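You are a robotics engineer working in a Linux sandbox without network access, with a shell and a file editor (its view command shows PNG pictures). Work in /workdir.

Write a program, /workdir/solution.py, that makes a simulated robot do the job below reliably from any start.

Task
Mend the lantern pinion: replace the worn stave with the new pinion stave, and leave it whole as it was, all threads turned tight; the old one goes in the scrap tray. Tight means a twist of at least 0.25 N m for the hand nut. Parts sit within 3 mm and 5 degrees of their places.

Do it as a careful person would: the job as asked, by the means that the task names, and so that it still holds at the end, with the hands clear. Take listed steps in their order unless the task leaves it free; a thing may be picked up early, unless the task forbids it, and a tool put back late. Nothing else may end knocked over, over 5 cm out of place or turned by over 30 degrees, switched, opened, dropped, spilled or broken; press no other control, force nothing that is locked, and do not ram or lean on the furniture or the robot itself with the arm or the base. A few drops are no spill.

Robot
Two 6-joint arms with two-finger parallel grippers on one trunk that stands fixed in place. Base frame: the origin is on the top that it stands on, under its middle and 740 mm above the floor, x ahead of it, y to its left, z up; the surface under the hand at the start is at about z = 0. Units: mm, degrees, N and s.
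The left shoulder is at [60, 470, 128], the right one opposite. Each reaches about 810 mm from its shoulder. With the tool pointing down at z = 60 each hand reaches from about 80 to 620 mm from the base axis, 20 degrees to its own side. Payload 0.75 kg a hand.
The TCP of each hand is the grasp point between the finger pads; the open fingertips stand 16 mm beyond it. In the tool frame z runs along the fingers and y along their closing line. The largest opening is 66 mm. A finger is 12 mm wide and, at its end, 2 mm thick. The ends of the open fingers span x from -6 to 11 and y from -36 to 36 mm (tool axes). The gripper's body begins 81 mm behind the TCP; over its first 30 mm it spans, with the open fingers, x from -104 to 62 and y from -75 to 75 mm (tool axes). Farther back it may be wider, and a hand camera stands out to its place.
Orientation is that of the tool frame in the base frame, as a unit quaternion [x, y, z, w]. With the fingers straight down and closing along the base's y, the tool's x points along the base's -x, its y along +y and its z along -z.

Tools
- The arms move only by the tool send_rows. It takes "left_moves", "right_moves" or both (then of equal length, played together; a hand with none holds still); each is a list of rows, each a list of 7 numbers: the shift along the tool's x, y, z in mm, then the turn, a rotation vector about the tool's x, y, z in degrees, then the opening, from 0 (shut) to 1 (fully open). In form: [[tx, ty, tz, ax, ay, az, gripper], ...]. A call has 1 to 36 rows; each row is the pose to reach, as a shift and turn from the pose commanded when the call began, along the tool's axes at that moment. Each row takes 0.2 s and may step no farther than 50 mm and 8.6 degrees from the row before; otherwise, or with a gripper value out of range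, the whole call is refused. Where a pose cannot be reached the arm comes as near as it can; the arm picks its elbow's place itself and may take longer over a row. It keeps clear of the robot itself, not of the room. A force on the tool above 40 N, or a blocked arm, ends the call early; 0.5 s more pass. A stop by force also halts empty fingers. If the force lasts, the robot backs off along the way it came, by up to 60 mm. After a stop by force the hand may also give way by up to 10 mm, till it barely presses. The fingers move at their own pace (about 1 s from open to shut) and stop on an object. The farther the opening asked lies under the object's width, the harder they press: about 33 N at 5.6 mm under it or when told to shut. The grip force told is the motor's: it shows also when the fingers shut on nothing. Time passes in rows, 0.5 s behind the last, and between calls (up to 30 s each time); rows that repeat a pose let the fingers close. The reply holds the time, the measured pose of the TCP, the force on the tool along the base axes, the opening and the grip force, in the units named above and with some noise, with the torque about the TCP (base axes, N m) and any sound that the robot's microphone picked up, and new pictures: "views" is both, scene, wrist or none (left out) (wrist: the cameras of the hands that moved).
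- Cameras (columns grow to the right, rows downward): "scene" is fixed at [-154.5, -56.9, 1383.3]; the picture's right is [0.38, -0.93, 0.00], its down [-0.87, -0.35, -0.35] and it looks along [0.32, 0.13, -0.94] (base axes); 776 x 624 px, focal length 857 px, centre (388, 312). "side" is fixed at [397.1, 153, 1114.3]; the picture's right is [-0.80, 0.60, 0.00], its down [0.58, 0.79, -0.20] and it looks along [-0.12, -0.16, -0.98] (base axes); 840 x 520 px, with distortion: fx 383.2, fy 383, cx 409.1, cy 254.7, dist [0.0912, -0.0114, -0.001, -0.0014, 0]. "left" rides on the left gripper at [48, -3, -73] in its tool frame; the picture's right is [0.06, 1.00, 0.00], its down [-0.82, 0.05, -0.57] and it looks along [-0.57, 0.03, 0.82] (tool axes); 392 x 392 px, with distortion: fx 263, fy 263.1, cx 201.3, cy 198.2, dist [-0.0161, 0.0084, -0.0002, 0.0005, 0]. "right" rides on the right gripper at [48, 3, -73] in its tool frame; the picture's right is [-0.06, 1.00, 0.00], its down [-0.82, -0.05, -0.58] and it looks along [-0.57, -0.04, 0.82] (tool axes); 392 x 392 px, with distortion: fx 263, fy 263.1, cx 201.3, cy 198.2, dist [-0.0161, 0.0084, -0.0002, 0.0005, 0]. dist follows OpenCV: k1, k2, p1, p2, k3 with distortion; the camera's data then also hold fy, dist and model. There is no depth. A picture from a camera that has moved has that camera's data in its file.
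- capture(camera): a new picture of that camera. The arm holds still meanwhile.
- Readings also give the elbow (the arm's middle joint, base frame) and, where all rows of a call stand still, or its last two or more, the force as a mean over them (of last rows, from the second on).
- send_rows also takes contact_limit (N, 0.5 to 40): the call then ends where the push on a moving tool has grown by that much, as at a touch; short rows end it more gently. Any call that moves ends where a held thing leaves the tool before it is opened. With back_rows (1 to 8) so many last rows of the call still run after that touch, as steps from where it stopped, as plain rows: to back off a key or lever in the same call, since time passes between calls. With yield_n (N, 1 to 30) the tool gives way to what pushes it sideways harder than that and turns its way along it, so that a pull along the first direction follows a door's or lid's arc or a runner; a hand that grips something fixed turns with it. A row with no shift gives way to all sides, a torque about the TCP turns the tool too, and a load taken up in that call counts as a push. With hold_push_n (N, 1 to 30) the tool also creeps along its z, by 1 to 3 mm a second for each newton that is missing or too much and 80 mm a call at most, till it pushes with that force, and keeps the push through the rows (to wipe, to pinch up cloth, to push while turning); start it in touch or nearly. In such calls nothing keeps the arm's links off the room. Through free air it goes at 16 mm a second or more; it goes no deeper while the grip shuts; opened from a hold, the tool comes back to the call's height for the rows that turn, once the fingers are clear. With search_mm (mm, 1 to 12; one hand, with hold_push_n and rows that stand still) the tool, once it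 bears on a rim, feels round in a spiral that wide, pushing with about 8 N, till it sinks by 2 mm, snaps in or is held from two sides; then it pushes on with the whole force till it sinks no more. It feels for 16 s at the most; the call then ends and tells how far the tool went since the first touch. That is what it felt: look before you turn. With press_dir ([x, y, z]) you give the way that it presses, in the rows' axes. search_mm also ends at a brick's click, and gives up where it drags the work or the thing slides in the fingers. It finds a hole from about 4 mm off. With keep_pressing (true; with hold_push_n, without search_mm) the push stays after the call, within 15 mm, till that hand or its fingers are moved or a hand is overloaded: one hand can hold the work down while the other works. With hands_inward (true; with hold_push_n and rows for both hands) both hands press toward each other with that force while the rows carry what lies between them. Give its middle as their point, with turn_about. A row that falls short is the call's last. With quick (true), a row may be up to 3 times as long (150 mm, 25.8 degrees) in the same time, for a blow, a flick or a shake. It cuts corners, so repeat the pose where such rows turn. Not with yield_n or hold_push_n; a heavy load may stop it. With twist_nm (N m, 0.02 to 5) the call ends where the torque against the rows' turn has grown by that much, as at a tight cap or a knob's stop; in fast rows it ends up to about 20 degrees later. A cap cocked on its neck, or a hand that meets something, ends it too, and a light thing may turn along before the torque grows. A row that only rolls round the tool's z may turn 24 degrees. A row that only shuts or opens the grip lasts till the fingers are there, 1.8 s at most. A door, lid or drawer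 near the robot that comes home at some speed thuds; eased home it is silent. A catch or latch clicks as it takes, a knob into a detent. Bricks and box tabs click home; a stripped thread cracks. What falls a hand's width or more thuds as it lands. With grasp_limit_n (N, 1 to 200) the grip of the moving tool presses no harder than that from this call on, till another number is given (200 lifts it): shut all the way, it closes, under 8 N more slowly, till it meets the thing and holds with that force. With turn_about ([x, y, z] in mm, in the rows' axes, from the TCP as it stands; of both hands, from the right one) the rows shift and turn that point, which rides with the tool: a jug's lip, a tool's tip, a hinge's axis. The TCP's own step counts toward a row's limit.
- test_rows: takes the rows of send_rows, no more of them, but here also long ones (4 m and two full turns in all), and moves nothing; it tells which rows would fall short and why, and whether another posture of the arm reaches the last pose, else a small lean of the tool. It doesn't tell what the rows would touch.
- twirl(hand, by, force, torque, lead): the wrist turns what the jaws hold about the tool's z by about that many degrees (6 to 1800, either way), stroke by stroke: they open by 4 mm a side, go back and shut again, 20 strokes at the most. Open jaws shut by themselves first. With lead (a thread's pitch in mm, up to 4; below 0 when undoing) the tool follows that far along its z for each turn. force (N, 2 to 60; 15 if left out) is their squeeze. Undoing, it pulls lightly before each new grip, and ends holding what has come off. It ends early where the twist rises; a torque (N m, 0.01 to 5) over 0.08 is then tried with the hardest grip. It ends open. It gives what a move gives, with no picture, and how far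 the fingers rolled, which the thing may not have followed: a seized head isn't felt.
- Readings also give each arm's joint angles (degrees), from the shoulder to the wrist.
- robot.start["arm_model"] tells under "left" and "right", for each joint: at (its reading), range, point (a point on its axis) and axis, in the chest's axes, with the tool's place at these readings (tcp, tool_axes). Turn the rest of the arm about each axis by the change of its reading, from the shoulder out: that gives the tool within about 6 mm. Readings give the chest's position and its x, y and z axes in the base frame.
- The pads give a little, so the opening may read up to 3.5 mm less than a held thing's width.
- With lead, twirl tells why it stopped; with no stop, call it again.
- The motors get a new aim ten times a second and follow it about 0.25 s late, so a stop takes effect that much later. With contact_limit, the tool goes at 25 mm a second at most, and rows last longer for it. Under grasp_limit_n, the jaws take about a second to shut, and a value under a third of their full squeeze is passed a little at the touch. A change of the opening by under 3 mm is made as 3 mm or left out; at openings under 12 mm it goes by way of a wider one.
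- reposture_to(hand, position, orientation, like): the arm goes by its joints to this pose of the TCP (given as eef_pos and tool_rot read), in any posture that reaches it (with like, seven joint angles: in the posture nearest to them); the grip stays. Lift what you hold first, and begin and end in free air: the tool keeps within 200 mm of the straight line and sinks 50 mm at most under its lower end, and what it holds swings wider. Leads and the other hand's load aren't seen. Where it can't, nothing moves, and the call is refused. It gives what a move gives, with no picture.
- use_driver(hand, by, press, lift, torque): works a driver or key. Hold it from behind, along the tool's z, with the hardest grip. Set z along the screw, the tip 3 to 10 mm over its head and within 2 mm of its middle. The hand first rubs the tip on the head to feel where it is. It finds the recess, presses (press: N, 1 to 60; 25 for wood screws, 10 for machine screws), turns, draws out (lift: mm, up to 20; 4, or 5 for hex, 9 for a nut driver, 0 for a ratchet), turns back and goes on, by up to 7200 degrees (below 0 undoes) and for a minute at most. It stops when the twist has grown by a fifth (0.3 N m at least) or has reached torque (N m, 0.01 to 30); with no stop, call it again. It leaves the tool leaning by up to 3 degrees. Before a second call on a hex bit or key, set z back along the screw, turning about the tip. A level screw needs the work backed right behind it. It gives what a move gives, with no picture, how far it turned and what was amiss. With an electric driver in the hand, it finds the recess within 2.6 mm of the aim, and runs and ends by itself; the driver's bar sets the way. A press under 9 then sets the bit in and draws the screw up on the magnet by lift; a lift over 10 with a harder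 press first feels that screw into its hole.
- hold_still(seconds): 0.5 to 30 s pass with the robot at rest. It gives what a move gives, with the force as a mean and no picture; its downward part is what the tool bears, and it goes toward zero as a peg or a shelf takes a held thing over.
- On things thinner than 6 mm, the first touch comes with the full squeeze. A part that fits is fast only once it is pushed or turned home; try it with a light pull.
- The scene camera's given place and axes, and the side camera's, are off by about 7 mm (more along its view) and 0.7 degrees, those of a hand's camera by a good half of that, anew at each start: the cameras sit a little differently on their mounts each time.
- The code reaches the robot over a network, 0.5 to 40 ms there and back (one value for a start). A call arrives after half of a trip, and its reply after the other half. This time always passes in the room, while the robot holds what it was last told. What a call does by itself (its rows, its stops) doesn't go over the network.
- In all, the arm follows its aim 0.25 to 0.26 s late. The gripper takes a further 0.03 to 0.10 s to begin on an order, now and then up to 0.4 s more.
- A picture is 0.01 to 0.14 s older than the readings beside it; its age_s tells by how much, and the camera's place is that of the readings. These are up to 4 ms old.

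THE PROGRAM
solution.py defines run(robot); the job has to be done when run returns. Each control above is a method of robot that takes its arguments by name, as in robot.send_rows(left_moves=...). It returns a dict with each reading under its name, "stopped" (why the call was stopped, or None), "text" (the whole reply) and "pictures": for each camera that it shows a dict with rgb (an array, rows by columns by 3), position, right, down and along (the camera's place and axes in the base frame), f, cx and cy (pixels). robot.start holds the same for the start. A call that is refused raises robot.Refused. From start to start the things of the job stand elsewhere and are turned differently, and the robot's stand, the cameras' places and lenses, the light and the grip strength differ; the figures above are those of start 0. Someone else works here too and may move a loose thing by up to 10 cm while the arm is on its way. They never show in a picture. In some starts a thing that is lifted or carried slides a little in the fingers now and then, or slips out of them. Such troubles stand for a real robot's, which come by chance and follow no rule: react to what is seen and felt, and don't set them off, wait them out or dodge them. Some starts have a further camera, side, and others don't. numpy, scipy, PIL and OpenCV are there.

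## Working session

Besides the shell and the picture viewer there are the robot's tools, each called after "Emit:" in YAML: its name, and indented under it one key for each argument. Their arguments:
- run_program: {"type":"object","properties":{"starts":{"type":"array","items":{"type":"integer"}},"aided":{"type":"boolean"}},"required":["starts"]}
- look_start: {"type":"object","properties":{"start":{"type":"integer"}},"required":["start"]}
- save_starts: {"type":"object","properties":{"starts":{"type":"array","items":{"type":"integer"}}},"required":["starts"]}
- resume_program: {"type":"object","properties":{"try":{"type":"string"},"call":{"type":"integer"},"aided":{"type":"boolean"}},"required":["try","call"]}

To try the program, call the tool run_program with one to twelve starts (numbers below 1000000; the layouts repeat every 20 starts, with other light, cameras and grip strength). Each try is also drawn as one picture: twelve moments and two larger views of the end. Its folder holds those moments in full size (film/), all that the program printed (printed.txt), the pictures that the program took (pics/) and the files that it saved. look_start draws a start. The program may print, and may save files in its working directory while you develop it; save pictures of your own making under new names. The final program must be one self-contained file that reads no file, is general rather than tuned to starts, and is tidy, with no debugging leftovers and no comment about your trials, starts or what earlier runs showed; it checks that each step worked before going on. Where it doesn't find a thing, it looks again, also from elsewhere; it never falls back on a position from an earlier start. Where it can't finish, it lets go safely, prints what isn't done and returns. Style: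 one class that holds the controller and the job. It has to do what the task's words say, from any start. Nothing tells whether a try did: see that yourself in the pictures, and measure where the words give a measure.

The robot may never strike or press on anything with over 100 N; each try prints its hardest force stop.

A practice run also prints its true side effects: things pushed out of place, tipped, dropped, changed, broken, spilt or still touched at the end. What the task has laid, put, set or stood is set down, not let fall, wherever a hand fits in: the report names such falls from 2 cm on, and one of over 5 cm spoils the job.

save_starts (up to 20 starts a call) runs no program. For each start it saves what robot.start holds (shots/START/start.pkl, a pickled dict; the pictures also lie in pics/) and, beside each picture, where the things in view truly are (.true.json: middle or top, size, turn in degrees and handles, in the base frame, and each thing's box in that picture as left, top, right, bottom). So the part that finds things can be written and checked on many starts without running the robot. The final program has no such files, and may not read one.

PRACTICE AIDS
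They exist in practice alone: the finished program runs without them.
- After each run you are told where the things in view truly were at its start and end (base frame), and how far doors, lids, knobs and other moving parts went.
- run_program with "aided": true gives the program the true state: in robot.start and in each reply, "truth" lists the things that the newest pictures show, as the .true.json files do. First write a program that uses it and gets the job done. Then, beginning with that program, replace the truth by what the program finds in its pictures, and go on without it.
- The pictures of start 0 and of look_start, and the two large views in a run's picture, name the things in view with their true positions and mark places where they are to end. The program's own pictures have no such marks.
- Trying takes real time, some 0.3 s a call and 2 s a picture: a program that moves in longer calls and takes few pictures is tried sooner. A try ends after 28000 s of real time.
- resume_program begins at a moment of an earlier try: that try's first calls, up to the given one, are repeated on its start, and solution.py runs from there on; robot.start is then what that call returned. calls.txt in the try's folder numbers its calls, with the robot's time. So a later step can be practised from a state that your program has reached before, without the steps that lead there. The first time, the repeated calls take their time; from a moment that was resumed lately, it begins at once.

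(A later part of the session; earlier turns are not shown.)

```bash
cd /workdir && cat src/e_robot.py src/f_see.py
```

```text
# ---------------------------------------------------------------- the robot at its job

HOVER = 45.0
# The twist that is read, friction included, when the hand nut is safely tight, in N m.
TIGHT = 0.52
# Degrees by which a hand leans to grip what stands upright, and what has fallen over.
LEANS = (14, 18, 22, 26, 30, 35, 40)
TIPPING = (40, 34, 28, 20, 10, 0)
# About how far each joint stops short of its command.
FRICTION = np.radians([0.15, 0.75, 0.5, 0.3, 0.45, 0.3])
# About how far each joint sags under the arm's weight, and how far it gives for each N mm of load.
SAG = np.radians([0, 0.75, 0, 0, 0, 0])
GIVE = np.radians([0.25, 0.25, 0.25, 0.8, 0.8, 0.8]) / 1000


class PinionMender:
    def __init__(self, robot):
        self.robot = robot
        self.arms = [new_arm(robot.start, hand) for hand in ("left", "right")]
        self.take_in(robot.start)
        self.stand = self.board = self.main = self.socket = None
        self.touched = self.snapped = False
        self.parts, self.kept, self.shunned = {}, [], []

    def note(self, *words):  # DEV
        pass  # DEV

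    def keep(self, name, pic, items):  # DEV
        pass  # DEV

    def other(self, arm):
        return self.arms[arm is self.arms[0]]

    # ------------------------------------------------------------ talking to the robot

    def take_in(self, reply):
        self.reply = reply
        for arm in self.arms:
            if arm.hand + "_eef_pos" in reply:
                arm.q = read_angles(arm, reply)
                arm.width = reply[arm.hand + "_grip_width"]
                arm.force = np.array(reply[arm.hand + "_contact_force"], float)
                arm.moment = np.array(reply[arm.hand + "_moment"], float)

    def play(self, arm, rows, command, views="none", **options):
        """Plays rows that end at this command; tells why they were stopped, if they were."""
        moves = [[*map(float, row[:3]), *map(float, np.degrees(row[3:])), arm.opening / FULL_OPENING] for row in rows]
        try:
            reply = self.robot.send_rows(**{arm.hand + "_moves": moves}, views=views, **options)
        except self.robot.Refused as refusal:
            raise Trouble(f"a move was refused ({refusal})")
        self.take_in(reply)
        arm.command = chain(arm, arm.q)[0] if reply["stopped"] else command
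        self.snapped = "snap" in reply["text"] or self.snapped and "pop" not in reply["text"]
        if arm.held and arm.width < arm.held.width / 2:
            part, arm.held = arm.held, None
            part.last = (self.tool(arm) @ part.in_hand)[:3, 3]
            raise Trouble(f"the {part.name} has left the fingers")
        return reply["stopped"]

    def aim(self, arm):
        """The joint angles that are commanded."""
        q = angles_for(arm, arm.command, arm.q, truly=False)
        return arm.q if q is None else q

    def tool(self, arm):
        return true_pose(arm, arm.q)

    def send(self, arm, commands, views="none", **options):
        """Plays a list of commanded poses; tells why it was stopped, if it was."""
        for first in range(0, len(commands), 36):
            part = commands[first:first + 36]
            stopped = self.play(arm, [gap(arm.command, T) for T in part], part[-1],
                                views if first + 36 >= len(commands) else "none", **options)
            if stopped:
                return stopped
        return None

    def grip(self, arm, opening):
        arm.opening = float(opening)
        self.send(arm, [arm.command] * 2)

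    def relax(self, arm):
        """Takes the push off whatever the hand bears on."""
        self.send(arm, [arm.command @ step(gap(arm.command, chain(arm, arm.q)[0]) * k / 3) for k in (1, 2, 3)])

    def strain(self, arm, force):
        """With a hand that is held fast, pulls straight up with about this force, or pushes if it is below 0."""
        self.relax(arm)
        T, points, axes = chain(arm, arm.q)
        load = force * np.cross(axes, apply(T, PAD) - points) @ UP
        self.send(arm, [chain(arm, arm.q - SAG + GIVE * load * share)[0] for share in (0, 0.33, 0.67, 1, 1)])
        self.note("strain", force, self.tool(arm)[:3, 3].round(1), arm.force)  # DEV

    def roll(self, arm, degrees, pace=22.0, **options):
        """Turns the tool about its own axis; tells why it was stopped, if it was."""
        n = int(np.ceil(abs(degrees) / pace))
        rows = [np.r_[NONE, UP * np.radians(degrees) * min(k / n, 1)] for k in range(1, min(n + 2, 37))]
        return self.play(arm, rows, arm.command @ step(rows[-1]), **options)

    # ------------------------------------------------------------ moving

    def move(self, arm, postures, pace):
        """Leads the joints through these postures, the tool at about pace mm for each row."""
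        commands, here, last = [], self.aim(arm), arm.q
        for wanted in postures:
            lead = FRICTION * np.tanh((wanted - last) / (2 * FRICTION))
            ahead = wanted + lead
            poses = [chain(arm, here + s * (ahead - here))[0] for s in np.linspace(0, 1, 9)]
            steps = np.array([gap(A, B) for A, B in zip(poses, poses[1:])])
            longest, widest = np.linalg.norm(steps[:, :3], axis=1).max(), np.linalg.norm(steps[:, 3:], axis=1).max()
            n = int(np.ceil(8 * max(longest / pace, np.degrees(widest) / min(6.0, pace / 3.5), 0.1)))
            commands += [chain(arm, here + min(k / n, 1) * (ahead - here))[0] for k in range(1, n + 2)]
            here, last = ahead, wanted
        stopped = self.send(arm, commands + commands[-1:])
        if stopped:
            raise Trouble(f"the {arm.hand} hand was stopped on its way ({stopped})")
        self.note("  lag", (self.tool(arm) - true_pose(arm, wanted))[:3, 3].round(1), np.degrees(arm.q - wanted).round(2), np.degrees(lead).round(2))  # DEV
        arm.command = arm.command @ step(0.7 * gap(arm.command, chain(arm, arm.q + lead)[0]))

    def travel(self, arm, goal, opening=None):
        """Takes the hand through free air to about this true pose."""
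        if opening is not None:
            arm.opening = float(opening)
        self.move(arm, self.route(arm, goal), 18.0 if arm.held else 28.0)

    def tip(self, arm):
        """The point that is steered, in the tool's frame: the foot of what is held, else the pads."""
        return arm.held.in_hand[:3, 3] if arm.held else PAD

    def nudge(self, arm, shift, twist=NONE, **options):
        """Moves the command on by a shift, and a turn about the tip, that are given in true axes."""
        R, tip = self.tool(arm)[:3, :3], pose(self.tip(arm))
        return self.send(arm, [arm.command @ tip @ step(np.r_[shift @ R, twist @ R]) @ inv(tip)], **options)

    def miss(self, arm, goal):
        tool, tip = self.tool(arm), self.tip(arm)
        return apply(goal, tip) - apply(tool, tip), rotvec(goal[:3, :3] @ tool[:3, :3].T)

    def steer(self, arm, goal, within=0.8, height=2.0, stride=3.0, push=22.0, until=None, guided=False):
        """Brings the tool to a true pose in small corrected steps, going down only while it is on line,
        unless it is guided. With until "above" or "below" it ends once it is past the goal's height that
        way. Tells whether it got there; it gives up after so many mm of push without progress."""
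        idle, stuck, tries, last, rise = 0, 0, 0, np.inf, 0.0
        for _ in range(80):
            shift, twist = self.miss(arm, goal)
            aside, askew = np.hypot(*shift[:2]), np.degrees(np.linalg.norm(twist))
            self.note("  steer", shift.round(1), np.degrees(twist).round(1), arm.force, np.degrees(arm.q - self.aim(arm)).round(2))  # DEV
            level = {None: abs(shift[2]) < height * (1 + 0.03 * tries), "below": shift[2] > 0, "above": shift[2] < 0}[until]
            tries += abs(shift[2]) < 2 * height
            slack = 1 + 0.04 * tries
            if level and (until or aside < within * slack and askew < 1.2 * slack):
                return True
            if rise:
                still, resisted = abs(last - shift[2]) < 0.25, rise * arm.force[2] < 0
                idle, stuck = still * (idle + abs(rise)), still * (stuck + abs(rise) * resisted)
            if stuck > push or stuck and abs(arm.force[2]) > 25:
                return False
            least = stride if idle > 2 else {None: 1.0, "below": 1.5, "above": stride}[until]
            rise = 0.0 if level else np.sign(shift[2]) * np.clip(0.45 * abs(shift[2]), least, stride)
            if aside > 2.5 * within and rise < 0 and not guided:
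                rise = 0.0
            if guided:
                side = 0.7 * shift[:2] * max(0, 1 - 0.8 / (aside + 1e-6))
            else:
                side = np.where(np.abs(shift[:2]) > 0.4 * within, 0.7 * shift[:2], 0)
            twist = np.where(np.abs(twist) > np.radians(0.7), 0.5 * twist, 0)
            last = shift[2]
            if self.nudge(arm, np.r_[np.clip(side, -8, 8), rise], np.clip(twist, -0.06, 0.06)):
                return False
        return False

    def lift(self, arm, by, **options):
        """Goes straight up by at least so much; tells whether it got there."""
        return self.steer(arm, raised(self.tool(arm), by), until="above", guided=True, **options)
    # ------------------------------------------------------------ seeing

    def resting(self, without=None):
        return [part for part in self.parts.values() if part.T is not None and part is not without]

    def scenery(self, board=True):
        """What stands where it was built, in the stand's frame; other things only hide it."""
        back = inv(self.stand)
        held = [placed(arm.held.shape, back @ self.tool(arm) @ arm.held.in_hand, False) for arm in self.arms if arm.held]
        return joined([STAND, placed(BOARD, back @ self.board, board), *held,
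                       *[placed(part.shape, back @ part.T, part.mounted and part.landmark) for part in self.resting()]])

    def obstacles(self, without=None):
        """The solids of all things at rest."""
        return joined([placed(STAND, self.stand, False), placed(BOARD, self.board, False),
                       *[placed(part.shape, part.T, False) for part in self.resting(without)]]).solids

    def hand_solids(self, arm):
        return placed(hand_shape(arm.width), self.tool(arm), False).solids

    def seat(self, arm, pic):
        """Gives a hand's picture its true place."""
        tool = self.tool(arm)
        pic.eye, pic.arm, pic.solids = tool @ camera_seat(arm), arm, self.hand_solids(self.other(arm))
        pic.blind[:] = 0
        blind_fingers(pic, tool, arm.width)

    def see_fingers(self, arm, data):
        """Learns from the fingers in a hand's picture how its camera is seated."""
        pic = picture(data)
        pic.eye = camera_seat(arm)
        doubt = adjoint(pic.eye) @ np.linalg.cholesky(arm.errors_cov[15:, 15:] + spread(0.3, 0.05) ** 2)
        found = search(pic, fingers(arm.width), np.eye(4), doubt, 36, scales=(0.88, 0.94, 1, 1.06, 1.12))
        self.note("fingers", arm.hand, found.good, found.seen)  # DEV
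        if found.share > 0.7:
            arm.finger_sights.append(sight_of(found, np.eye(4), np.eye(4), pic.eye, None))
            calibrate(arm)

    def shift_stand(self, T):
        self.note("stand moved", gap(self.stand, T)[[0, 1, 5]] * [1, 1, 57.3])  # DEV
        for part in self.resting():
            if part.mounted:
                part.T = T @ inv(self.stand) @ part.T
        self.stand = T

    def pose_doubt(self, pic, T):
        """What the doubt of a hand's camera does to the pose T of a thing that it sees."""
        return adjoint(inv(T) @ self.tool(pic.arm)) @ camera_doubt(pic.arm, pic.arm.q)

    def follow_stand(self, pic):
        """Finds where the stand has got to, if a hand's picture shows enough of it."""
        stand, doubt = self.scenery(board=False), self.pose_doubt(pic, self.stand)
        slide = spread(3, 1.5)[:, [0, 1, 5]]
        found = search(pic, stand, self.stand, np.c_[slide, doubt], 12)
        astray = found.seen >= 100 and found.share < 0.45
        if astray:
            poses = self.stand @ poses_of(around(115, 4), around(115, 4), 0, 0, 0, around(30, 5))
            found = hunt([pic], stand, poses, np.c_[slide, doubt], apart=6.0, blur=2.5)
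            self.note("stand astray", found.good, found.seen)  # DEV
        if found.good >= 60 and found.share > 0.6:
            self.touched = astray
            if astray or np.linalg.norm(found.moved[:3]) > 0.35:
                self.shift_stand(found.start @ step(slide @ found.moved[:3]))
            if astray:
                raise Trouble("the stand has been moved")

    def look(self, arm):
        """Takes a hand's picture and learns from the stand and the board in it where the hand truly is."""
        self.send(arm, [arm.command], views="wrist")
        pic, tool = picture(self.reply["pictures"][arm.hand]), self.tool(arm)
        self.seat(arm, pic)
        if len(arm.sights) >= 4:
            found = fit([pic], self.scenery(board=False), self.stand, self.pose_doubt(pic, self.stand))
            if self.touched or found.seen >= 100 and found.share < 0.45:
                self.follow_stand(pic)
        doubt = self.pose_doubt(pic, self.stand)
        if arm.sights:
            found = search(pic, self.scenery(), self.stand, doubt, 15 if len(arm.sights) < 4 else 6)
        else:
            found = search(pic, self.scenery(), self.stand, doubt, 54, rolls=(-5, 0, 5), scales=(0.92, 1, 1.08))
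        pic.sure = found.good >= 40 and found.share > 0.6 and not self.touched
        if pic.sure:
            arm.sights.append(sight_of(found, self.stand, tool, pic.eye, arm.q))
            calibrate(arm)
            self.seat(arm, pic)
        self.note("look", arm.hand, found.good, found.seen, "moved", gap(tool, self.tool(arm))[:3].round(2), "strain", round(np.linalg.norm(found.moved), 1))  # DEV
        self.keep("look", pic, [(self.scenery(), self.stand)])  # DEV
        return pic

    def see_part(self, pics, part, rises=0):
        """Sharpens the pose of a part that should rest about where it is thought to, or higher by one of
        the rises; tells whether it does."""
        level = pose(part.T[:3, 3])
        rest, lying = pose(NONE, part.T[:3, :3]), tilt_of(part.T) > 45
        spins = around(30, 6) if part.period == 60 else around(12, 4) if lying else 0
        shifts = 0 if part.mounted else around(8, 2)
        doubt = adjoint(inv(rest)) @ spread([0.4, 0.4, 1.5] if part.mounted else [2, 2, 0.2], [0.3, 0.3, 4])
        if not pics[-1].sure or not part.mounted:
            doubt = np.c_[doubt, self.pose_doubt(pics[-1], part.T)]
        found = hunt(pics, part.shape, level @ poses_of(shifts, shifts, rises, 0, 0, spins) @ rest, doubt, self.obstacles(part))
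        self.note("part", part.name, found.good, found.seen, gap(part.T, found.T)[:3].round(1), np.degrees(gap(part.T, found.T)[3:]).round(1), found.T[:3, 3].round(1))  # DEV
        for pic in pics:  # DEV
            self.keep("part", pic, [(part.shape, found.T, self.obstacles(part))])  # DEV
        if found.good < 12 or found.share < 0.48:
            return False
        place = np.r_[part.T[:2, 3], found.T[2, 3]] if part.mounted else found.T[:3, 3]
        part.T = upright(*place, yaw_of(found.T @ inv(rest)) if part.period or lying else 0) @ rest
        return True

    def lose(self, part):
        part.last, part.T = middle_of(part, part.T), None

    def confirm(self, pics, part, rises=0):
        """Like see_part, but a part that isn't there counts as lost."""
        if not self.see_part(pics, part, rises):
            self.lose(part)
            raise Trouble(f"the {part.name} isn't where it was")

    def ground(self, places, without=None):
        """The points of the highest surface over these level places."""
        on_board = (np.abs(apply(inv(self.board), np.c_[places, np.zeros(len(places))])[:, :2] - [54.3, 0]) < [174, 468]).all(1)
        points = np.c_[places, BOARD_TOP * on_board]
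        for solid in self.obstacles(without):
            top = apply(solid[0], UP * solid[2])[2]
            over = distances(solid, np.c_[places, np.full(len(places), top - 1)]) < 0
            points[over, 2] = np.maximum(points[over, 2], top)
        return points

    def seats(self, part):
        """The poses that a part can have in the pinion and in the holders, and whether it is then mounted."""
        if part.kind in STACK:
            heights = np.arange(part.seat, SHAFT_TOP + 1, 1.5)
            return [(self.stand @ poses_of(0, 0, heights, 0, 0, np.arange(0, part.period or 1, 6)), True)]
        if part.kind != "stave":
            return []
        holes = [pose(hole) for hole in apply(self.board, HOLDER_HOLES) if clearance(self.obstacles(part), hole[None] + UP * 60) > 0]
        sockets = [] if self.socket is None else [(self.stand @ poses_of(*self.socket, 0, 0, 0), True)]
        return sockets + [(np.array(holes), False)]

    def spy(self, pics, part, point, reach):
        """The likely poses of a part up to reach from a point, the likeliest first, each with its credit and
        whether it is mounted. They are sought in the first picture and checked in the others."""
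        pic, solids, eye = pics[0], self.obstacles(part), pics[0].eye[:3, 3]
        pitch = np.linalg.norm(point - eye) / (60 if girth(part.shape) > 40 else 85)
        places = self.ground(point[:2] + lattice(around(reach, pitch), around(reach, pitch)), part)
        places = places[shows(pic, project(pic, apply(inv(pic.eye), places + UP * 8)), 8)
                        & ~hidden(solids, eye, places + UP * 10, -1.0) & (np.linalg.norm(places - eye, axis=1) < 480)]
        places = np.array([pose(place) for place in places]).reshape(-1, 4, 4)
        seats, finds = self.seats(part), []
        for k, (poses, mounted) in enumerate(seats + [(products(places, rest), False) for rest in rests(part)]):
            poses = poses[np.abs(poses[:, :2, 3] - point[:2]).max(1) < reach + part.height]
            if part.warm:
                poses = poses[warmth(pic, part.shape, poses) > 0.25]
            if not len(poses):
                continue
            doubt = spread(1.0, 1.0) if mounted else spread(2.5, 4.0)
            found = hunt([pic], part.shape, poses, doubt, solids, keep=6, apart=5.0, blur=2.2, rank=credit)
            T = found.start
            if not mounted:
                T = upright(0, 0, 0, rotvec(found.T[:3, :3] @ T[:3, :3].T)[2]) @ T
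                T[:3, 3] += middle_of(part, found.T) - middle_of(part, T)
            credits = [credit(found)] + [credit(search(other, part.shape, found.T, doubt, 6, solids)) for other in pics[1:]]
            finds.append(Record(T=T, mounted=mounted, credit=(np.mean(credits) + min(credits)) / 2 + 0.08 * (k < len(seats))))
            self.note("spy", part.name, mounted, found.good, found.seen, "credit", np.round(credits, 2), found.T[:3, 2:].T.round(1).ravel())  # DEV
            self.keep("spy", pic, [(part.shape, found.T, solids)])  # DEV
        return sorted((find for find in finds if find.credit > 0.42), key=lambda find: -find.credit)

    def look_both(self, arm):
        return [self.look(self.other(arm)), self.look(arm)]

    def see_held(self, arm, both=False):
        """Measures how a part lies in the fingers, with the hand's own camera and perhaps the other's."""
        part = arm.held
        pics = self.look_both(arm) if both else [self.look(arm)]
        pads = self.tool(arm) @ pose(PAD)
        grasp = pose(-PAD) @ part.in_hand
        doubt = np.c_[adjoint(inv(grasp)) @ spread([1.2, 0.5, 1.2], [1, 2, 1]), spread(0, 3)[:, 5]]
        slips = poses_of(around(8, 2), 0, around(8, 2), 0, around(15, 3), 0)
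        spins = poses_of(0, 0, 0, 0, 0, around(part.period / 2.5, 4))
        stayed = fit(pics, part.shape, pads @ grasp, doubt, self.obstacles())
        slid = hunt(pics, part.shape, products(pads @ slips @ grasp, spins), doubt, self.obstacles())
        found = slid if merit(slid) > merit(stayed) + 4 + 0.08 * stayed.seen else stayed
        self.note("held", part.name, (stayed.good, stayed.seen), (slid.good, slid.seen), found is slid, gap(pads @ grasp, found.T)[:3].round(1), np.degrees(gap(pads @ grasp, found.T)[3:]).round(1), "at", found.T[:3, 3].round(1), round(tilt_of(found.T), 1), round(np.degrees(yaw_of(found.T)), 1))  # DEV
        for pic in pics:  # DEV
            self.keep("held", pic, [(part.shape, found.T, self.obstacles())])  # DEV
        if found.good >= 12 and found.share > 0.5:
            part.in_hand = inv(self.tool(arm)) @ found.T
```

```bash
cd /workdir && cat src/g_plan.py src/h_handle.py
```

```text
    # ------------------------------------------------------------ planning

    def surroundings(self, arm, without=None):
        """All that a hand must keep clear of."""
        other = self.other(arm)
        held = placed(other.held.shape, self.tool(other) @ other.held.in_hand, False).solids if other.held else []
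        feet = [(pose(each.points[0] * [1, 1, 0]), 0, 190, 95, None) for each in self.arms]
        return TABLE + feet + placed(BEYOND, self.board).solids + self.obstacles(without) + self.hand_solids(other) + held

    def body(self, arm, width):
        """Points all over a hand and what it holds."""
        if arm.held:
            return np.vstack([hand_points(arm.width), apply(arm.held.in_hand, skin(arm.held.shape))])
        return hand_points(width)

    def route(self, arm, goal):
        """Postures that lead to a true pose of the tool: the shortest way that has room enough."""
        solids, body = self.surroundings(arm), self.body(arm, max(arm.width, arm.opening))
        ends = self.tool(arm), goal
        nodes = [arm.q, posture(arm, goal)]
        if nodes[1] is None:
            raise Trouble(f"the {arm.hand} hand can't reach {np.round(goal[:3, 3])}")
        for T in ends:
            shifts = [UP * 50, UP * 110, *(60 * spokes(8) + UP * 25), *(120 * spokes(6) + UP * 60), -70 * T[:3, 2]]
            stops = [*[pose(shift) @ T for shift in shifts], perch(arm, heading(arm, T[:3, 3]))]
            nodes += [posture(arm, stop) for stop in stops if ease(arm, stop) > 3]
        nodes, rooms = np.array(nodes), [clearance(solids, apply(T, body)) for T in ends]
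        places = np.array([model(arm, q)[0][:3, 3] for q in nodes])
        lengths = np.linalg.norm(places - places[:, None], axis=2) + 60 * np.abs(nodes - nodes[:, None]).max(2) + 25

        def lack(q):
            T = model(arm, q)[0]
            wanted = min(22, *(room - 2 + 0.3 * np.linalg.norm(T[:3, 3] - end[:3, 3]) for room, end in zip(rooms, ends)))
            return max(0.0, wanted - clearance(solids, apply(T, body), 25.0))

        lacks = np.array([0, 0] + [lack(q) for q in nodes[2:]])
        lacks, tried = np.maximum(lacks, lacks[:, None]), set()
        while True:
            toward, way = dijkstra(lengths + 40 * lacks, indices=1, return_predecessors=True)[1], [0]
            while way[-1] != 1:
                way.append(toward[way[-1]])
            legs = set(zip(way, way[1:]))
            if legs <= tried:
                break
            for a, b in legs - tried:
                lacks[a, b] = lacks[b, a] = max(lack(q) for q in np.linspace(nodes[a], nodes[b], int(lengths[a, b] / 18) + 2)[1:])
                tried |= {(a, b), (b, a)}
        self.note("route", arm.hand, goal[:3, 3].round(), np.array(way), np.round([lacks[leg] for leg in legs], 1), np.round(rooms), len(tried) // 2)  # DEV
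        if max(lacks[leg] for leg in legs) > 14:
            raise Trouble(f"the {arm.hand} hand finds no free way")
        return nodes[way[1:]]

    def choose(self, arm, options, body, lifts, without=None, enough=8.0):
        """Of the options, each a cost and a true pose of the tool, the one that best joins low cost with
        room for the body and ease for the joints, also when it is lifted by each of the lifts."""
        solids, best, least = self.surroundings(arm, without), None, np.inf
        for cost, goal in sorted(options, key=lambda option: option[0]):
            if cost >= least:
                break
            room = min(clearance(solids, apply(goal, body) + UP * lift, enough) for lift in lifts)
            if room > 1.5 and cost + enough - room < least:
                margin = min(ease(arm, raised(goal, lift)) for lift in (lifts[0], lifts[-1]))
                total = cost + enough - room + max(0, 28 - margin) / 4
                if margin > 4 and total < least:
                    best, least = goal, total
                    about = cost, room, margin  # DEV
        if best is None:
            raise Trouble(f"the {arm.hand} hand finds no room")
        self.note("chosen", arm.hand, best[:3, 3].round(), "yaw", round(np.degrees(facing(best))), "lean", round(lean_of(best)), "cost room ease", np.round(about, 1))  # DEV
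        return best

    def make_way(self, arm, point):
        """Parks the other hand if it is near a point at which this one has to work."""
        if clearance(self.hand_solids(self.other(arm)), point[None], 130.0) < 130:
            self.park(self.other(arm))

    def plan_grip(self, arm, part, T, leans, rise):
        """The best grip on a part at T that lets it be lifted by rise, as the tool's pose in the part's frame.
        The first of the leans is liked best. What has fallen over is gripped so that it can be turned up."""
        point = apply(T, UP * part.grip)
        self.make_way(arm, point)
        ways = [(yaw, 1) for yaw in yaw_of(T) + np.radians(part.squares)]
        if T[2, 2] < 0.7:
            point[2], leans = max(point[2], extent(part, T)[0] + 10), TIPPING
            along = np.arctan2(T[1, 2], T[0, 2])
            ways += [(yaw, -1) for yaw, _ in ways]
            if tilt_of(T) > 45:
                ways = [(along, -1)] + [(along + np.pi, 1)] * (part.kind != "stave")
        options = []
        for yaw, sense in ways:
            aside = abs(np.degrees(wrap(yaw - heading(arm, point))))
            options += [(aside / 20 + abs(lean - leans[0]) / 8, tool_at(point, yaw, sense * np.radians(lean))) for lean in leans if aside < 150]
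        return inv(T) @ self.choose(arm, options, hand_points(part.opening), (0, 15, rise), part)

    def free_spot(self, arm, part, in_hand, kept=()):
        """A free place on the board, in the main arm's reach, for a part that the hand holds like this: the
        pose in which it is let go there, which is as nearly upright as the hand can lean."""
        solids, wide = self.obstacles() + list(kept), girth(part.shape)
        lean, turned = lean_of(inv(in_hand)), facing(inv(in_hand))
        tipped = pose(NONE, turn([0, np.radians(lean - np.clip(lean, -TIPPING[0], TIPPING[0])), 0])) @ upright(0, 0, 0, -turned)
        tipped[:3, 3] -= [*middle_of(part, tipped)[:2], extent(part, tipped)[0]]
        options = []
        for place in lattice(54.3 + around(166 - 0.6 * wide, 10), around(460 - wide, 10), BOARD_TOP):
            spot, overhang = apply(self.board, place), max(0, abs(place[0] - 54.3) + wide - 160)
            near, far = np.sort([np.hypot(*(spot - each.points[0])[:2]) for each in (arm, self.main)])
            room = clearance(solids, spot[None] + UP * 10, wide + 35) - wide if 220 < near and far < 580 else 0
            if room > 12:
                cost = (np.linalg.norm(spot - self.stand[:3, 3]) / 60 + max(0, far - 440, 300 - near) / 30 + (overhang - room) / 5
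                        + 8 * sum(np.linalg.norm(spot - other) < wide for other in self.shunned))
                options.append((cost, upright(*spot, heading(arm, spot)) @ tipped @ inv(in_hand)))
        return self.choose(arm, options, hand_points(part.opening), (9, 25, HOVER + 10), enough=12.0) @ in_hand

    def inspect(self, arm, point, distance, before=None):
        """Looks down at a point from so far away or a little farther, from where the least is in the way,
        and from another side than an eye that looked before."""
        self.make_way(arm, point)
        solids, seat = self.obstacles(), camera_seat(arm)
        options = []
        for aside, lean, more in lattice(around(80, 20), [-15, 0, 15, 30], [0, 50, 100]):
            goal = tool_at(NONE, heading(arm, point) + np.radians(aside), np.radians(lean))
            goal[:3, 3] += point - apply(goal @ seat, (distance + more) * unit([0, -0.2, 1]))
            eye = apply(goal, seat[:3, 3])
            blocked = hidden(solids, eye, point + 15 * spokes(6) + UP * 10, -1.0).mean()
            alike = 0 if before is None else max(0, 0.45 - np.linalg.norm(unit(eye - point) - unit(before - point)))
            options.append((abs(aside) / 20 + abs(lean) / 15 + more / 25 + 8 * blocked + 15 * alike, goal))
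        goal = self.choose(arm, options, self.body(arm, FULL_OPENING), (0,), enough=25.0)
        self.travel(arm, goal, None if arm.held else FULL_OPENING)
        return self.look(arm)

    def watch(self, arm, point):
        """Posts a hand where its camera sees the point from the side."""
        solids = self.obstacles()
        ring = point + 7 * spokes(6)
        options = []
        for aside in (0, -15, 15, -30, 30, -45, 45):
            yaw = heading(arm, point) + np.radians(aside)
            for distance in (185, 210):
                goal = tool_at([*(point[:2] - distance * np.array([np.cos(yaw), np.sin(yaw)])), 150], yaw, np.radians(40))
                blocked = hidden(solids, (goal @ camera_seat(arm))[:3, 3], ring, -1.0).mean()
                options.append((abs(aside) / 20 + distance / 25 + 6 * blocked, goal))
        self.travel(arm, self.choose(arm, options, hand_points(FULL_OPENING), (0,), enough=25.0), FULL_OPENING)
        return self.look(arm)
    # ------------------------------------------------------------ handling

    def reach_for(self, arm, part, grip, hover=HOVER):
        """Brings the open fingers round a part; grip is the tool's pose in the part's frame."""
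        self.travel(arm, raised(part.T @ grip, hover), part.opening)
        over = extent(part, part.T)[1] - apply(part.T @ grip, PAD)[2] + 13
        for rise, within, height in ((min(over, hover), 1.5, 3.5), (0, 0.8, 1.5)):
            self.confirm([self.look(arm)], part)
            there = self.steer(arm, raised(part.T @ grip, rise), within, height, stride=4.0)
            if not there and np.linalg.norm(self.miss(arm, raised(part.T @ grip, rise))[0]) > 3:
                raise Trouble(f"the fingers don't get round the {part.name}")

    def shut_on(self, arm, part):
        self.grip(arm, 0)
        self.touched |= part.mounted
        if not part.width - 3 < arm.width < part.width + 7:
            self.grip(arm, part.opening)
            raise Trouble(f"the fingers missed the {part.name}")
        part.in_hand = inv(self.tool(arm)) @ part.T
        part.in_hand[1, 3] -= apply(part.in_hand, UP * part.grip)[1]
        part.T, part.mounted, arm.held = None, False, part

    def let_go(self, arm, T):
        """Opens the fingers on a part that then rests at T (None if that isn't known), and lifts them clear."""
        self.relax(arm)
        part, arm.held = arm.held, None
        part.T, part.last = T, middle_of(part, self.tool(arm) @ part.in_hand)
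        self.grip(arm, part.opening)
        self.lift(arm, HOVER if T is None else extent(part, T)[1] - apply(self.tool(arm), PAD)[2] + 20, stride=5.0)

    def take(self, arm, part, grip, rise):
        """Grips a part and draws it straight up by rise."""
        self.reach_for(arm, part, grip)
        T, mounted = part.T, part.mounted
        goal = raised(self.tool(arm), rise)
        self.shut_on(arm, part)
        if mounted and part.kind == "cap":
            self.pull_off(arm)
        if not self.steer(arm, goal, until="above", guided=True, push=36.0):
            part.mounted = mounted
            self.let_go(arm, T)
            raise Trouble(f"the {part.name} doesn't come up")
        self.touched |= mounted

    def lay_down(self, arm):
        """Sets what the hand holds down on the board; if it can't be held upright there, it tips into place."""
        part = arm.held
        self.see_held(arm)
        spot = self.free_spot(arm, part, part.in_hand, self.kept if part.kind != "disc" else ())
        goal = spot @ inv(part.in_hand)
        self.travel(arm, raised(goal, 32))
        self.see_held(arm)
        if spot[2, 2] > 0.999:
            goal = upright(*spot[:3, 3], facing(goal) - facing(inv(part.in_hand))) @ inv(part.in_hand)
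        self.steer(arm, goal, within=3.0, until="below", push=8.0, stride=4.0)
        T = self.tool(arm) @ part.in_hand
        if extent(part, T)[0] > BOARD_TOP + 6:
            self.relax(arm)
            self.lift(arm, HOVER, stride=5.0)
            self.shunned.append(spot[:3, 3])
            self.survey(spot[:3, 3])
            raise Trouble(f"something is in the way of the {part.name}")
        if spot[2, 2] > 0.999 and part.kind != "stave":
            self.let_go(arm, upright(*T[:2, 3], BOARD_TOP, yaw_of(T)))
            self.confirm([self.look(arm)], part)
        else:
            self.let_go(arm, None)

    def insert(self, arm, place, mouths, depth, push=12.0):
        """Puts what the hand holds on its place in the stand's frame and down to the depth. It has to find
        its way in at each of the heights in mouths."""
        part = arm.held

        def seated(z, yaw):
            return self.stand @ upright(*place[:2], z, yaw)

        def goal(z):
            return seated(z, yaw) @ inv(part.in_hand)

        self.see_held(arm)
        options = []
        for yaw in np.radians(np.arange(0, 360, 60 if part.kind == "disc" else 10)):
            aside = abs(np.degrees(wrap(facing(goal(depth)) - heading(arm, self.stand[:3, 3]))))
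            options += [(aside / 20, goal(depth))] * int(aside < 110)
        best = self.choose(arm, options, hand_points(part.opening), (0, 15, mouths[0] + 18 - depth))
        yaw = yaw_of(inv(self.stand) @ best @ part.in_hand)
        self.watch(self.other(arm), seated(mouths[0] + 10, 0)[:3, 3])
        self.travel(arm, goal(mouths[0] + 22))
        self.see_held(arm, both=True)
        for mouth in mouths:
            guided = mouth != mouths[0]
            for _ in range(5):
                self.steer(arm, goal(mouth + 7), 1.0, 2.5, guided=guided)
                self.see_held(arm, both=True)
                self.steer(arm, goal(mouth + 3), 0.5, 1.8, guided=guided)
                self.touched = True
                if self.steer(arm, goal(mouth - 6), stride=2.0, until="below", push=push, guided=guided):
                    break
                self.note("blocked", self.miss(arm, goal(mouth))[0].round(1))  # DEV
                self.see_held(arm, both=True)
            else:
                self.lift(arm, mouths[0] - mouth + 15)
                raise Trouble(f"the {part.name} doesn't go in")
        self.steer(arm, goal(depth - 0.5), until="below", push=push, guided=True)
        if part.kind == "cap":
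            self.press_home(arm)
        self.note("inserted", self.miss(arm, goal(depth))[0].round(1), arm.force)  # DEV
        part.mounted = True
        self.let_go(arm, seated(depth, yaw))
        self.touched = True
        self.check_seat(arm, part, depth)

    def pull_off(self, arm):
        """Pulls at a push fit, harder and harder, till it comes."""
        height = self.tool(arm)[2, 3]
        for force in (11, 16, 21, 25, 29, 33):
            self.strain(arm, force)
            if "pop" in self.reply["text"] or self.tool(arm)[2, 3] > height + 5:
                return

    def press_home(self, arm):
        """Pushes on a push fit, harder and harder, till it snaps home."""
        for force in (12, 17, 22, 27, 32, 37, 42):
            if not self.snapped:
                self.strain(arm, -force)

    def check_seat(self, arm, part, depth):
        """Measures how high a part sits in the pinion; it has to be down at the depth."""
        part.T[2, 3], landmark, part.landmark = depth, part.landmark, False
        seen = self.see_part(self.look_both(arm), part, np.arange(-1.5, part.mouth - depth + 3, 1.5))
        part.landmark = landmark
        if not seen or part.T[2, 3] > depth + 1.6:
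            raise Trouble(f"the {part.name} doesn't sit in its place")
        part.T[2, 3] = depth

    # ------------------------------------------------------------ the hand nut

    def over_nut(self, arm, nut, yaw, rise=0.0):
        """The tool upright round the nut, with the nut's axis as its own."""
        return tool_at(nut.T[:3, 3] + UP * (nut.grip + rise), yaw) @ pose(PAD * [1, 0, 0])

    def come_to_nut(self, arm, nut):
        yaw = heading(arm, nut.T[:3, 3])
        self.reach_for(arm, nut, inv(nut.T) @ self.over_nut(arm, nut, yaw), hover=26.0)

    def wind_back(self, arm, nut, sense):
        """Rolls the open hand back for a stroke (sense 1 tightens), looks at the nut and shuts on its flats."""
        self.grip(arm, nut.opening)
        middle = heading(arm, nut.T[:3, 3])
        yaw = middle + sense * np.radians(132)
        yaw += wrap(yaw_of(nut.T) - yaw, np.radians(60))
        self.roll(arm, np.degrees(wrap(facing(self.tool(arm)) - middle) - (yaw - middle)))
        self.confirm(self.look_both(arm), nut, around(3, 1))
        yaw += wrap(yaw_of(nut.T) - yaw, np.radians(60))
        self.steer(arm, self.over_nut(arm, nut, yaw), height=2.0)
        self.grip(arm, 0)
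        self.touched = True
        if not nut.width - 3 < arm.width < nut.width + 7:
            raise Trouble("the fingers missed the hand nut")
        return np.degrees(sense * wrap(facing(self.tool(arm)) - middle)) + 160

    def stroke(self, arm, nut, degrees, pace, **options):
        """Turns the gripped nut; tells why it was stopped, if it was."""
        before = arm.q[5]
        stopped = self.roll(arm, degrees, pace, **options)
        turned = np.sign(degrees) * abs(arm.q[5] - before)
        height = np.clip(nut.T[2, 3] - PITCH * turned / (2 * np.pi), nut.seat, THREAD_TOP)
        nut.T = upright(*nut.T[:2, 3], height, yaw_of(nut.T) - turned)
        self.note("stroke", round(np.degrees(turned), 1), "z", round(height, 2), "w", arm.width, "M", arm.moment, arm.force)  # DEV
        return stopped

    def twist(self, arm):
        """The torque with which the hand turns about its own axis, in N m."""
        return -arm.moment @ chain(arm, arm.q)[0][:3, 2]

    def screw_down(self, arm, nut):
        self.come_to_nut(arm, nut)
        for _ in range(16):
            room = self.wind_back(arm, nut, 1)
            if nut.T[2, 3] > THREAD_TOP - 1.5:
                self.nudge(arm, -4 * UP)
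            free = np.clip((nut.T[2, 3] - nut.seat - 1.5) / PITCH * 360, 0, room)
            if free > 20:
                self.stroke(arm, nut, free, 22.0)
                room -= free
            while room > 55:
                turn = min(room - 40, 100)
                room -= turn
                if self.stroke(arm, nut, turn, 3.0, twist_nm=0.12) or self.twist(arm) > 0.3:
                    for _ in range(20):
                        self.stroke(arm, nut, 1.5, 1.5)
                        room -= 1.5
                        if self.twist(arm) > TIGHT:
                            self.relax(arm)
                            self.grip(arm, nut.opening)
                            self.lift(arm, 18, stride=4.0)
                            self.check_seat(arm, nut, nut.seat)
                            return
        self.grip(arm, nut.opening)
        self.lift(arm, 18, stride=4.0)
        raise Trouble("the hand nut doesn't come tight")

    def unscrew(self, arm, nut):
        self.come_to_nut(arm, nut)
        for _ in range(14):
            room = self.wind_back(arm, nut, -1)
            last = nut.T[2, 3] > THREAD_TOP - 0.6
            self.stroke(arm, nut, -12, 2.0)
            self.stroke(arm, nut, 12 - room, 22.0)
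            if last:
                break
        self.grip(arm, nut.opening)
        self.lift(arm, 18, stride=4.0)
        if not last:
            raise Trouble("the hand nut doesn't come up its thread")
```

```bash
cd /workdir && cat src/i_job.py
```

```text
    # ------------------------------------------------------------ finding

    def locate(self):
        """Finds the pinion with the fixed cameras, else with those of the hands."""
        pictures = self.robot.start["pictures"]
        fixed = [name for name in pictures if name not in ("left", "right")]
        for yaw in (None, 0, 35, 70):
            if yaw is not None:
                for arm in self.arms:
                    inward = -np.sign(arm.points[0, 1]) * np.radians(yaw)
                    self.move(arm, [posture(arm, perch(arm, inward))], 28.0)
                    if yaw == 70:
                        break
                pictures = {name: self.robot.capture(camera=name)["pictures"][name] for name in pictures}
            found = [find_pinion(picture(pictures[name]), spread([6, 6, 12], 0.6)) for name in fixed]
            if yaw is not None and not any(found):
                found = [find_pinion(picture(pictures[arm.hand]), spread(6, 4)) for arm in self.arms]
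            if any(found):
                places, variances = zip(*filter(None, found))
                moves = [gap(places[0], T) for T in places]
                return places[0] @ step(np.average(moves, 0, 1 / np.array(variances)))
        raise Trouble("the pinion is nowhere to be seen")

    def furnish(self, stand):
        """Sets out the parts of a pinion whose stand has this pose."""
        self.stand = self.board = stand
        for name, kind in zip(("thread cap", "hand nut", "washer", "top disc"), STACK):
            self.parts[name] = new_part(name, kind, stand @ pose(UP * KINDS[kind].seat), True, kind == "disc")
        for k, socket in enumerate(SOCKETS):
            self.parts[f"stave {k + 1}"] = new_part(f"stave {k + 1}", "stave", stand @ pose(socket), True, True)
        for name, kind, end in (("new stave", "stave", -1), ("scrap tray", "tray", 1)):
            self.parts[name] = new_part(name, kind, None)
            self.parts[name].last = apply(stand, [0, 250 * end, 0])
        self.main = self.nearest(stand[:3, 3])

    def nearest(self, point):
        return min(self.arms, key=lambda arm: np.linalg.norm(arm.points[0, :2] - point[:2]))

    def park(self, arm):
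        self.travel(arm, perch(arm, 0.0))

    def view(self, arm, point, back, z, lean):
        """Looks toward a point from so far back, at the height z."""
        yaw = heading(arm, point)
        goal = tool_at([*(point[:2] - back * np.array([np.cos(yaw), np.sin(yaw)])), z], yaw, np.radians(lean))
        if clearance(self.hand_solids(self.other(arm)), apply(goal, hand_points(FULL_OPENING))) < 25:
            self.park(self.other(arm))
        self.travel(arm, goal, None if arm.held else FULL_OPENING)
        return self.look(arm)

    def learn_arms(self):
        for arm in (self.other(self.main), self.main):
            if not arm.finger_sights:
                self.see_fingers(arm, self.robot.start["pictures"][arm.hand])
            for back, z, lean in ((170, 260, 12), (110, 270, 22), (200, 220, 22), (185, 150, 40)):
                self.view(arm, self.stand[:3, 3], back, z, lean)
            if len(arm.sights) < 3:
                raise Trouble(f"the {arm.hand} hand's camera doesn't find the pinion")

    def find(self, part):
        """Looks for a part all over the board, beginning where it was last."""
        points = apply(self.board, lattice([-30, 130], [-330, -110, 110, 330], BOARD_TOP))
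        points = sorted(points, key=lambda point: np.linalg.norm(point - part.last))
        if not any(self.seek(part, point) for point in [*self.ground(part.last[None, :2]), *points]):
            raise Trouble(f"the {part.name} is nowhere to be seen")

    def survey(self, point):
        """Looks again at the loose parts that may have been moved to a point."""
        for part in self.resting():
            if not part.mounted and np.linalg.norm(middle_of(part, part.T) - point) < 160 + girth(part.shape):
                self.seek(part, point)

    def seek(self, part, point):
        """Looks for a part round a point with each hand whose view is free; tells whether it is found."""
        for arm in sorted(self.arms, key=lambda arm: (arm.held is not None, arm is not self.nearest(point))):
            try:
                if arm.held is not self.parts["top disc"] and self.find_near(arm, part, point):
                    return True
            except Trouble as trouble:
                print(f"No view from there, as {trouble}.")
        return False

    def find_near(self, arm, part, point):
        """Looks for a part round a point, then closely and from another side; tells whether it is found."""
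        far, checked = self.inspect(arm, point, 330), []
        for guess in self.spy([far], part, point, 250):
            middle = middle_of(part, guess.T)
            if all(np.linalg.norm(middle - other) > 20 for other in checked):
                checked.append(middle)
                near = self.inspect(arm, middle, 170 + 2 * girth(part.shape), far.eye[:3, 3])
                finds = self.spy([near, far], part, middle, 25)
                if finds and finds[0].credit > 0.58:
                    part.T, part.mounted = finds[0].T, finds[0].mounted
                    self.note("found", part.name, part.mounted, part.T[:3, 2:].T.round(1).ravel())  # DEV
                    return True
        return False

    def holder(self, part):
        return next((arm for arm in self.arms if arm.held is part), None)

    def lost(self):
        return [part for part in self.parts.values() if part.T is None and not self.holder(part)]

    # ------------------------------------------------------------ the job

    def keep_room(self):
        """Few places on the board are wide enough for the top disc, so one is kept free for it."""
        disc = self.parts["top disc"]
        spot = self.free_spot(self.main, disc, inv(tool_at(UP * disc.grip, 0, np.radians(LEANS[0]))))
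        self.kept = placed(disc.shape, spot).solids

    def fetch(self, part, arms, plan):
        """Picks a part up with the first of the arms for which plan(arm) finds a grip."""
        poses = [part.T] + [part.T @ overturned(part)] * int(part.kind == "stave" and tilt_of(part.T) > 45)
        for arm in arms:
            for part.T in sorted(poses, key=lambda T: -T[:2, 2] @ (T[:2, 3] - arm.points[0, :2])):
                try:
                    grip = plan(arm)
                except Trouble:
                    continue
                self.take(arm, part, grip, self.rise(part))
                return arm
        raise Trouble(f"no hand gets at the {part.name}")

    def rise(self, part):
        """How far a part has to be lifted to come free."""
        return part.mouth + 12 - part.T[2, 3] if part.mounted else 22

    def set_out(self, part):
        """Sees to it that a part stands upright on the board, out of the way and in the main arm's reach."""
        for _ in range(5):
            if self.holder(part):
                self.lay_down(self.holder(part))
            if part.T is None:
                self.find(part)
            if (part.T[2, 2] > 0.9 and part.T[2, 3] < BOARD_TOP + 6 and 200 < np.hypot(*(part.T[:3, 3] - self.main.points[0])[:2]) < 590
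                    and (part.kind == "disc" or clearance(self.kept, apply(part.T, skin(part.shape))) > 5)):
                return
            self.fetch(part, (self.main, self.other(self.main)),
                       lambda arm: self.plan_grip(arm, part, part.T, LEANS, max(self.rise(part), HOVER)))
        raise Trouble(f"the {part.name} can't be set upright")

    def remove(self, name):
        """Takes a part off the shaft and sets it down on the board."""
        part = self.parts[name]
        if part.kind == "nut" and part.mounted:
            self.unscrew(self.main, part)
        self.set_out(part)

    def find_worn(self):
        """The worn stave is much darker than the others."""
        staves = [part for part in self.resting() if part.kind == "stave" and part.mounted]
        shades = []
        for arm in self.arms:
            pic = self.view(arm, self.stand[:3, 3], 130, 240, 20)
            row = []
            for stave in staves:
                front = unit((pic.eye[:3, 3] - stave.T[:3, 3]) * [1, 1, 0])
                points = stave.T[:3, 3] + np.vstack([8.5 * front + np.outer([58, 62, 66, 70], UP), 6 * front + np.outer([77, 80, 83], UP)])
                pixels = project(pic, apply(inv(pic.eye), points))
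                seen = shows(pic, pixels) & ~hidden(self.obstacles(stave), pic.eye[:3, 3], points, 1.0)
                row.append(np.median(sample(pic, pixels[seen])[:, 0]) if seen.sum() > 1 else np.nan)
            shades.append(np.array(row) / np.nanmedian(row))
        shades = np.ma.masked_invalid(shades).mean(0).filled(1.0)
        self.note("shades", shades)  # DEV
        if shades.min() > 0.7 * np.sort(shades)[1]:
            raise Trouble("the worn stave can't be told from the others")
        worn = staves[shades.argmin()]
        self.socket = (inv(self.stand) @ worn.T)[:3, 3]
        self.parts["worn stave"] = self.parts.pop(worn.name)
        worn.name, worn.shape, worn.warm, worn.landmark = "worn stave", WORN_STAVE, False, False

    def in_tray(self, part):
        at = apply(inv(self.parts["scrap tray"].T), middle_of(part, part.T))
        return bool((np.abs(at) < [52, 72, 30]).all())

    def scrap(self):
        """Draws the worn stave and lays it in the tray."""
        worn, tray = self.parts["worn stave"], self.parts["scrap tray"]
        arm = self.nearest(tray.T[:3, 3])
        if not arm.held:
            if self.in_tray(worn):
                return
            self.view(self.other(arm), self.stand[:3, 3], 230, 220, 25)
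            self.fetch(worn, [arm], lambda arm: self.plan_grip(arm, worn, worn.T, (45, 50, 40, 55, 35, 30), HOVER))
        self.see_held(arm)
        self.confirm([self.view(arm, tray.T[:3, 3], 20, 230, 0)], tray)
        options = []
        for yaw in yaw_of(tray.T) + np.radians(np.arange(0, 360, 15)):
            for lean in range(-50, 1, 5):
                tool = tool_at(NONE, yaw, np.radians(lean))
                points = apply(tool @ worn.in_hand, skin(worn.shape))
                middle = middle_of(worn, tool @ worn.in_hand)
                tool = pose([*tray.T[:2, 3], BOARD_TOP] - np.r_[middle[:2], points[:, 2].min() - TRAY_FLOOR]) @ tool
                options.append(((middle[2] - points[:, 2].min()) / 3 + 3 * abs(np.cos(yaw - yaw_of(tray.T))), tool))
        goal = self.choose(arm, options, hand_points(worn.opening), (0, 25, 60))
        self.travel(arm, raised(goal, 55))
        self.look(arm)
        self.steer(arm, goal, within=3.0, until="below", push=8.0, stride=5.0)
        self.note("scrap", (self.tool(arm) @ worn.in_hand)[:3, 3].round(1), tilt_of(self.tool(arm) @ worn.in_hand))  # DEV
        self.let_go(arm, None)
        self.find(worn)
        if not self.in_tray(worn):
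            raise Trouble("the worn stave isn't in the tray")

    def mount(self, name):
        """Picks a part up and puts it in the pinion."""
        part = self.parts[name]
        place = self.socket if part.kind == "stave" else NONE
        mouths = [part.mouth] + [TENON_TOP] * (part.kind == "disc")
        depth = THREAD_TOP if part.kind == "nut" else part.seat

        def plan(arm):
            seat, rise = self.stand @ upright(*place[:2], depth), mouths[0] + 18 - depth
            if part.T[2, 2] > 0.7:
                lean = lean_of(self.plan_grip(arm, part, seat, LEANS, rise))
                return self.plan_grip(arm, part, part.T, sorted(LEANS, key=lambda other: abs(other - lean))[:3], HOVER)
            grip = self.plan_grip(arm, part, part.T, TIPPING, HOVER)
            self.plan_grip(arm, part, seat, [lean_of(grip)], rise)
            return grip

        if part.mounted and part.T[2, 3] < depth + 1.6:
            return
        if part.kind == "stave":
            arm = self.holder(part) or self.fetch(part, sorted(self.arms, key=lambda arm: arm is not self.nearest(part.T[:3, 3])), plan)
        else:
            if not part.mounted:
                self.set_out(part)
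            arm = self.fetch(part, [self.main], plan)
        self.snapped = False
        self.insert(arm, place, mouths, depth)
        if part.kind == "cap" and not self.snapped:
            part.T[2, 3] += 2
            raise Trouble("the thread cap hasn't snapped on")

    def attempt(self, action, *arguments):
        """Does a step; where that goes wrong, frees the hands, looks for what is lost and tries again."""
        for left in reversed(range(6)):
            try:
                while self.lost():
                    self.find(self.lost()[0])
                return action(*arguments)
            except Trouble as trouble:
                print(f"Trouble: {trouble}.")
                self.trouble(trouble)  # DEV
                if not left:
                    raise
            self.free_hands()

    def free_hands(self):
        """Opens the empty hands and lifts them off whatever they are near."""
        for arm in self.arms:
            if not arm.held:
                if arm.opening == 0:
                    self.relax(arm)
                    self.grip(arm, min(FULL_OPENING, arm.width + 20))
                pads = apply(self.tool(arm), PAD)
                if any(np.linalg.norm(part.last - pads) < 80 for part in self.lost()) or clearance(self.obstacles(), pads[None]) < 15:
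                    self.lift(arm, 35, stride=5.0)

    def steps(self):
        return [("learning where the hands are", self.learn_arms), ("making room", self.keep_room),
                *[(f"taking off the {name}", self.remove, name) for name in ("thread cap", "hand nut", "washer", "top disc")],
                ("finding the worn stave", self.find_worn), ("scrapping the worn stave", self.scrap),
                *[(f"putting in the {name}", self.mount, name) for name in ("new stave", "top disc", "washer", "hand nut")],
                ("tightening the hand nut", lambda: self.screw_down(self.main, self.parts["hand nut"])),
                ("putting on the thread cap", self.mount, "thread cap")]

    def mend(self, first=0):
        steps = self.steps()[first:]
        try:
            if self.stand is None:
                self.furnish(self.locate())
                self.learn_arms()
                steps.pop(0)
            while steps:
                self.attempt(*steps[0][1:])
                steps.pop(0)
                self.mark(len(self.steps()) - len(steps))  # DEV
            print("The pinion is mended.")
        except Trouble as trouble:
            print(f"Stopped, as {trouble}. Not done: {'; '.join(step[0] for step in steps)}.")
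        for arm in self.arms:
            try:
                if arm.held:
                    self.lay_down(arm)
                self.park(arm)
            except Trouble as trouble:
                print(f"The {arm.hand} hand isn't clear, as {trouble}.")


def run(robot):
    PinionMender(robot).mend()
```

```bash
cd /workdir && cp -r src old/src_026b && cat ed.py lg.sh && grep -n "tag" src/*.py | wc -l && grep -n "pic.last\|pic.about\|\[:, 16\]\|, 16\]" *.py | head -20
```

```text
"""rep(file, old, new): exact, unique replacement in src files"""
import glob
def rep(old,new,count=1):
    hits=[f for f in glob.glob('/workdir/src/[a-z]_*.py') if old in open(f).read()]
    assert len(hits)==1,(len(hits),old[:60])
    s=open(hits[0]).read(); assert count==0 or s.count(old)==count,(s.count(old),old[:60])
    open(hits[0],'w').write(s.replace(old,new))
def redef(name,new,indent=''):
    """replaces a whole function or method"""
    import re
    head=f'\n{indent}def {name}('
    hits=[f for f in glob.glob('/workdir/src/[a-z]_*.py') if head in '\n'+open(f).read()]
    assert len(hits)==1,(hits,name)
    s='\n'+open(hits[0]).read(); a=s.index(head)+1
    m=re.compile(r'\n+(?= {0,%d}\S)'%len(indent)).search(s,a); b=m.start() if m else len(s.rstrip('\n'))
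    s=s[:a]+new.strip('\n')+s[b:] if new.strip() else s[:a]+s[b:].lstrip('\n')
    open(hits[0],'w').write(s[1:])
def meth(name,new): redef(name,new,'    ')
#!/bin/bash
# lg.sh RUN:START from to [pattern to drop]
awk -F'[[ ]' -v a=${2:-0} -v b=${3:-99999} '/^\[/{k=$2} k>=a && k<=b' runs/${1%:*}_start${1#*:}/log.txt | grep -v "${S:-  steer\|  lag}${4:+\\|$4}" | cut -c1-${W:-170}
40
bundle.py:30:        idx,pts,px,nr,pl,w,miss=pic.last; T=v[1]=f.T
bundle2.py:44:        idx,pts,px,nr,pl,w,miss=pic.last; view=inv(pic.eye)@T; eye=inv(view)[:3,3]
edit1.py:23:    match.pic.last = (match.index, match.points, miss[pick], weight[pick])  # DEV
fing2.py:45:                s=finger(P,w); f=pic.fit(s,T,spread(1e-3,1e-3),reaches=(4 if it<3 else 2,)); idx,pts,px,nr,pl,wt,miss=pic.last
shapefit.py:9:    idx,pts,px,nr,pl,w,miss=pic.last; dist=np.linalg.norm(apply(f.T,pts)-pic.eye[:3,3],axis=1); tags=thing.edges[idx,16]
shp.py:23:            idx,pts,miss,w=pic.last; dist=np.linalg.norm(apply(f.T,pts)-pic.eye[:3,3],axis=1); side=abs(unit(f.T[:3,3]-pic.eye[:3,3])[2])<0.4
t9.py:6:        pic=picture(st['pictures'][c]); t=time.time(); r=find_pinion(pic,spread([6,6,12],0.6)); f=pic.about
```

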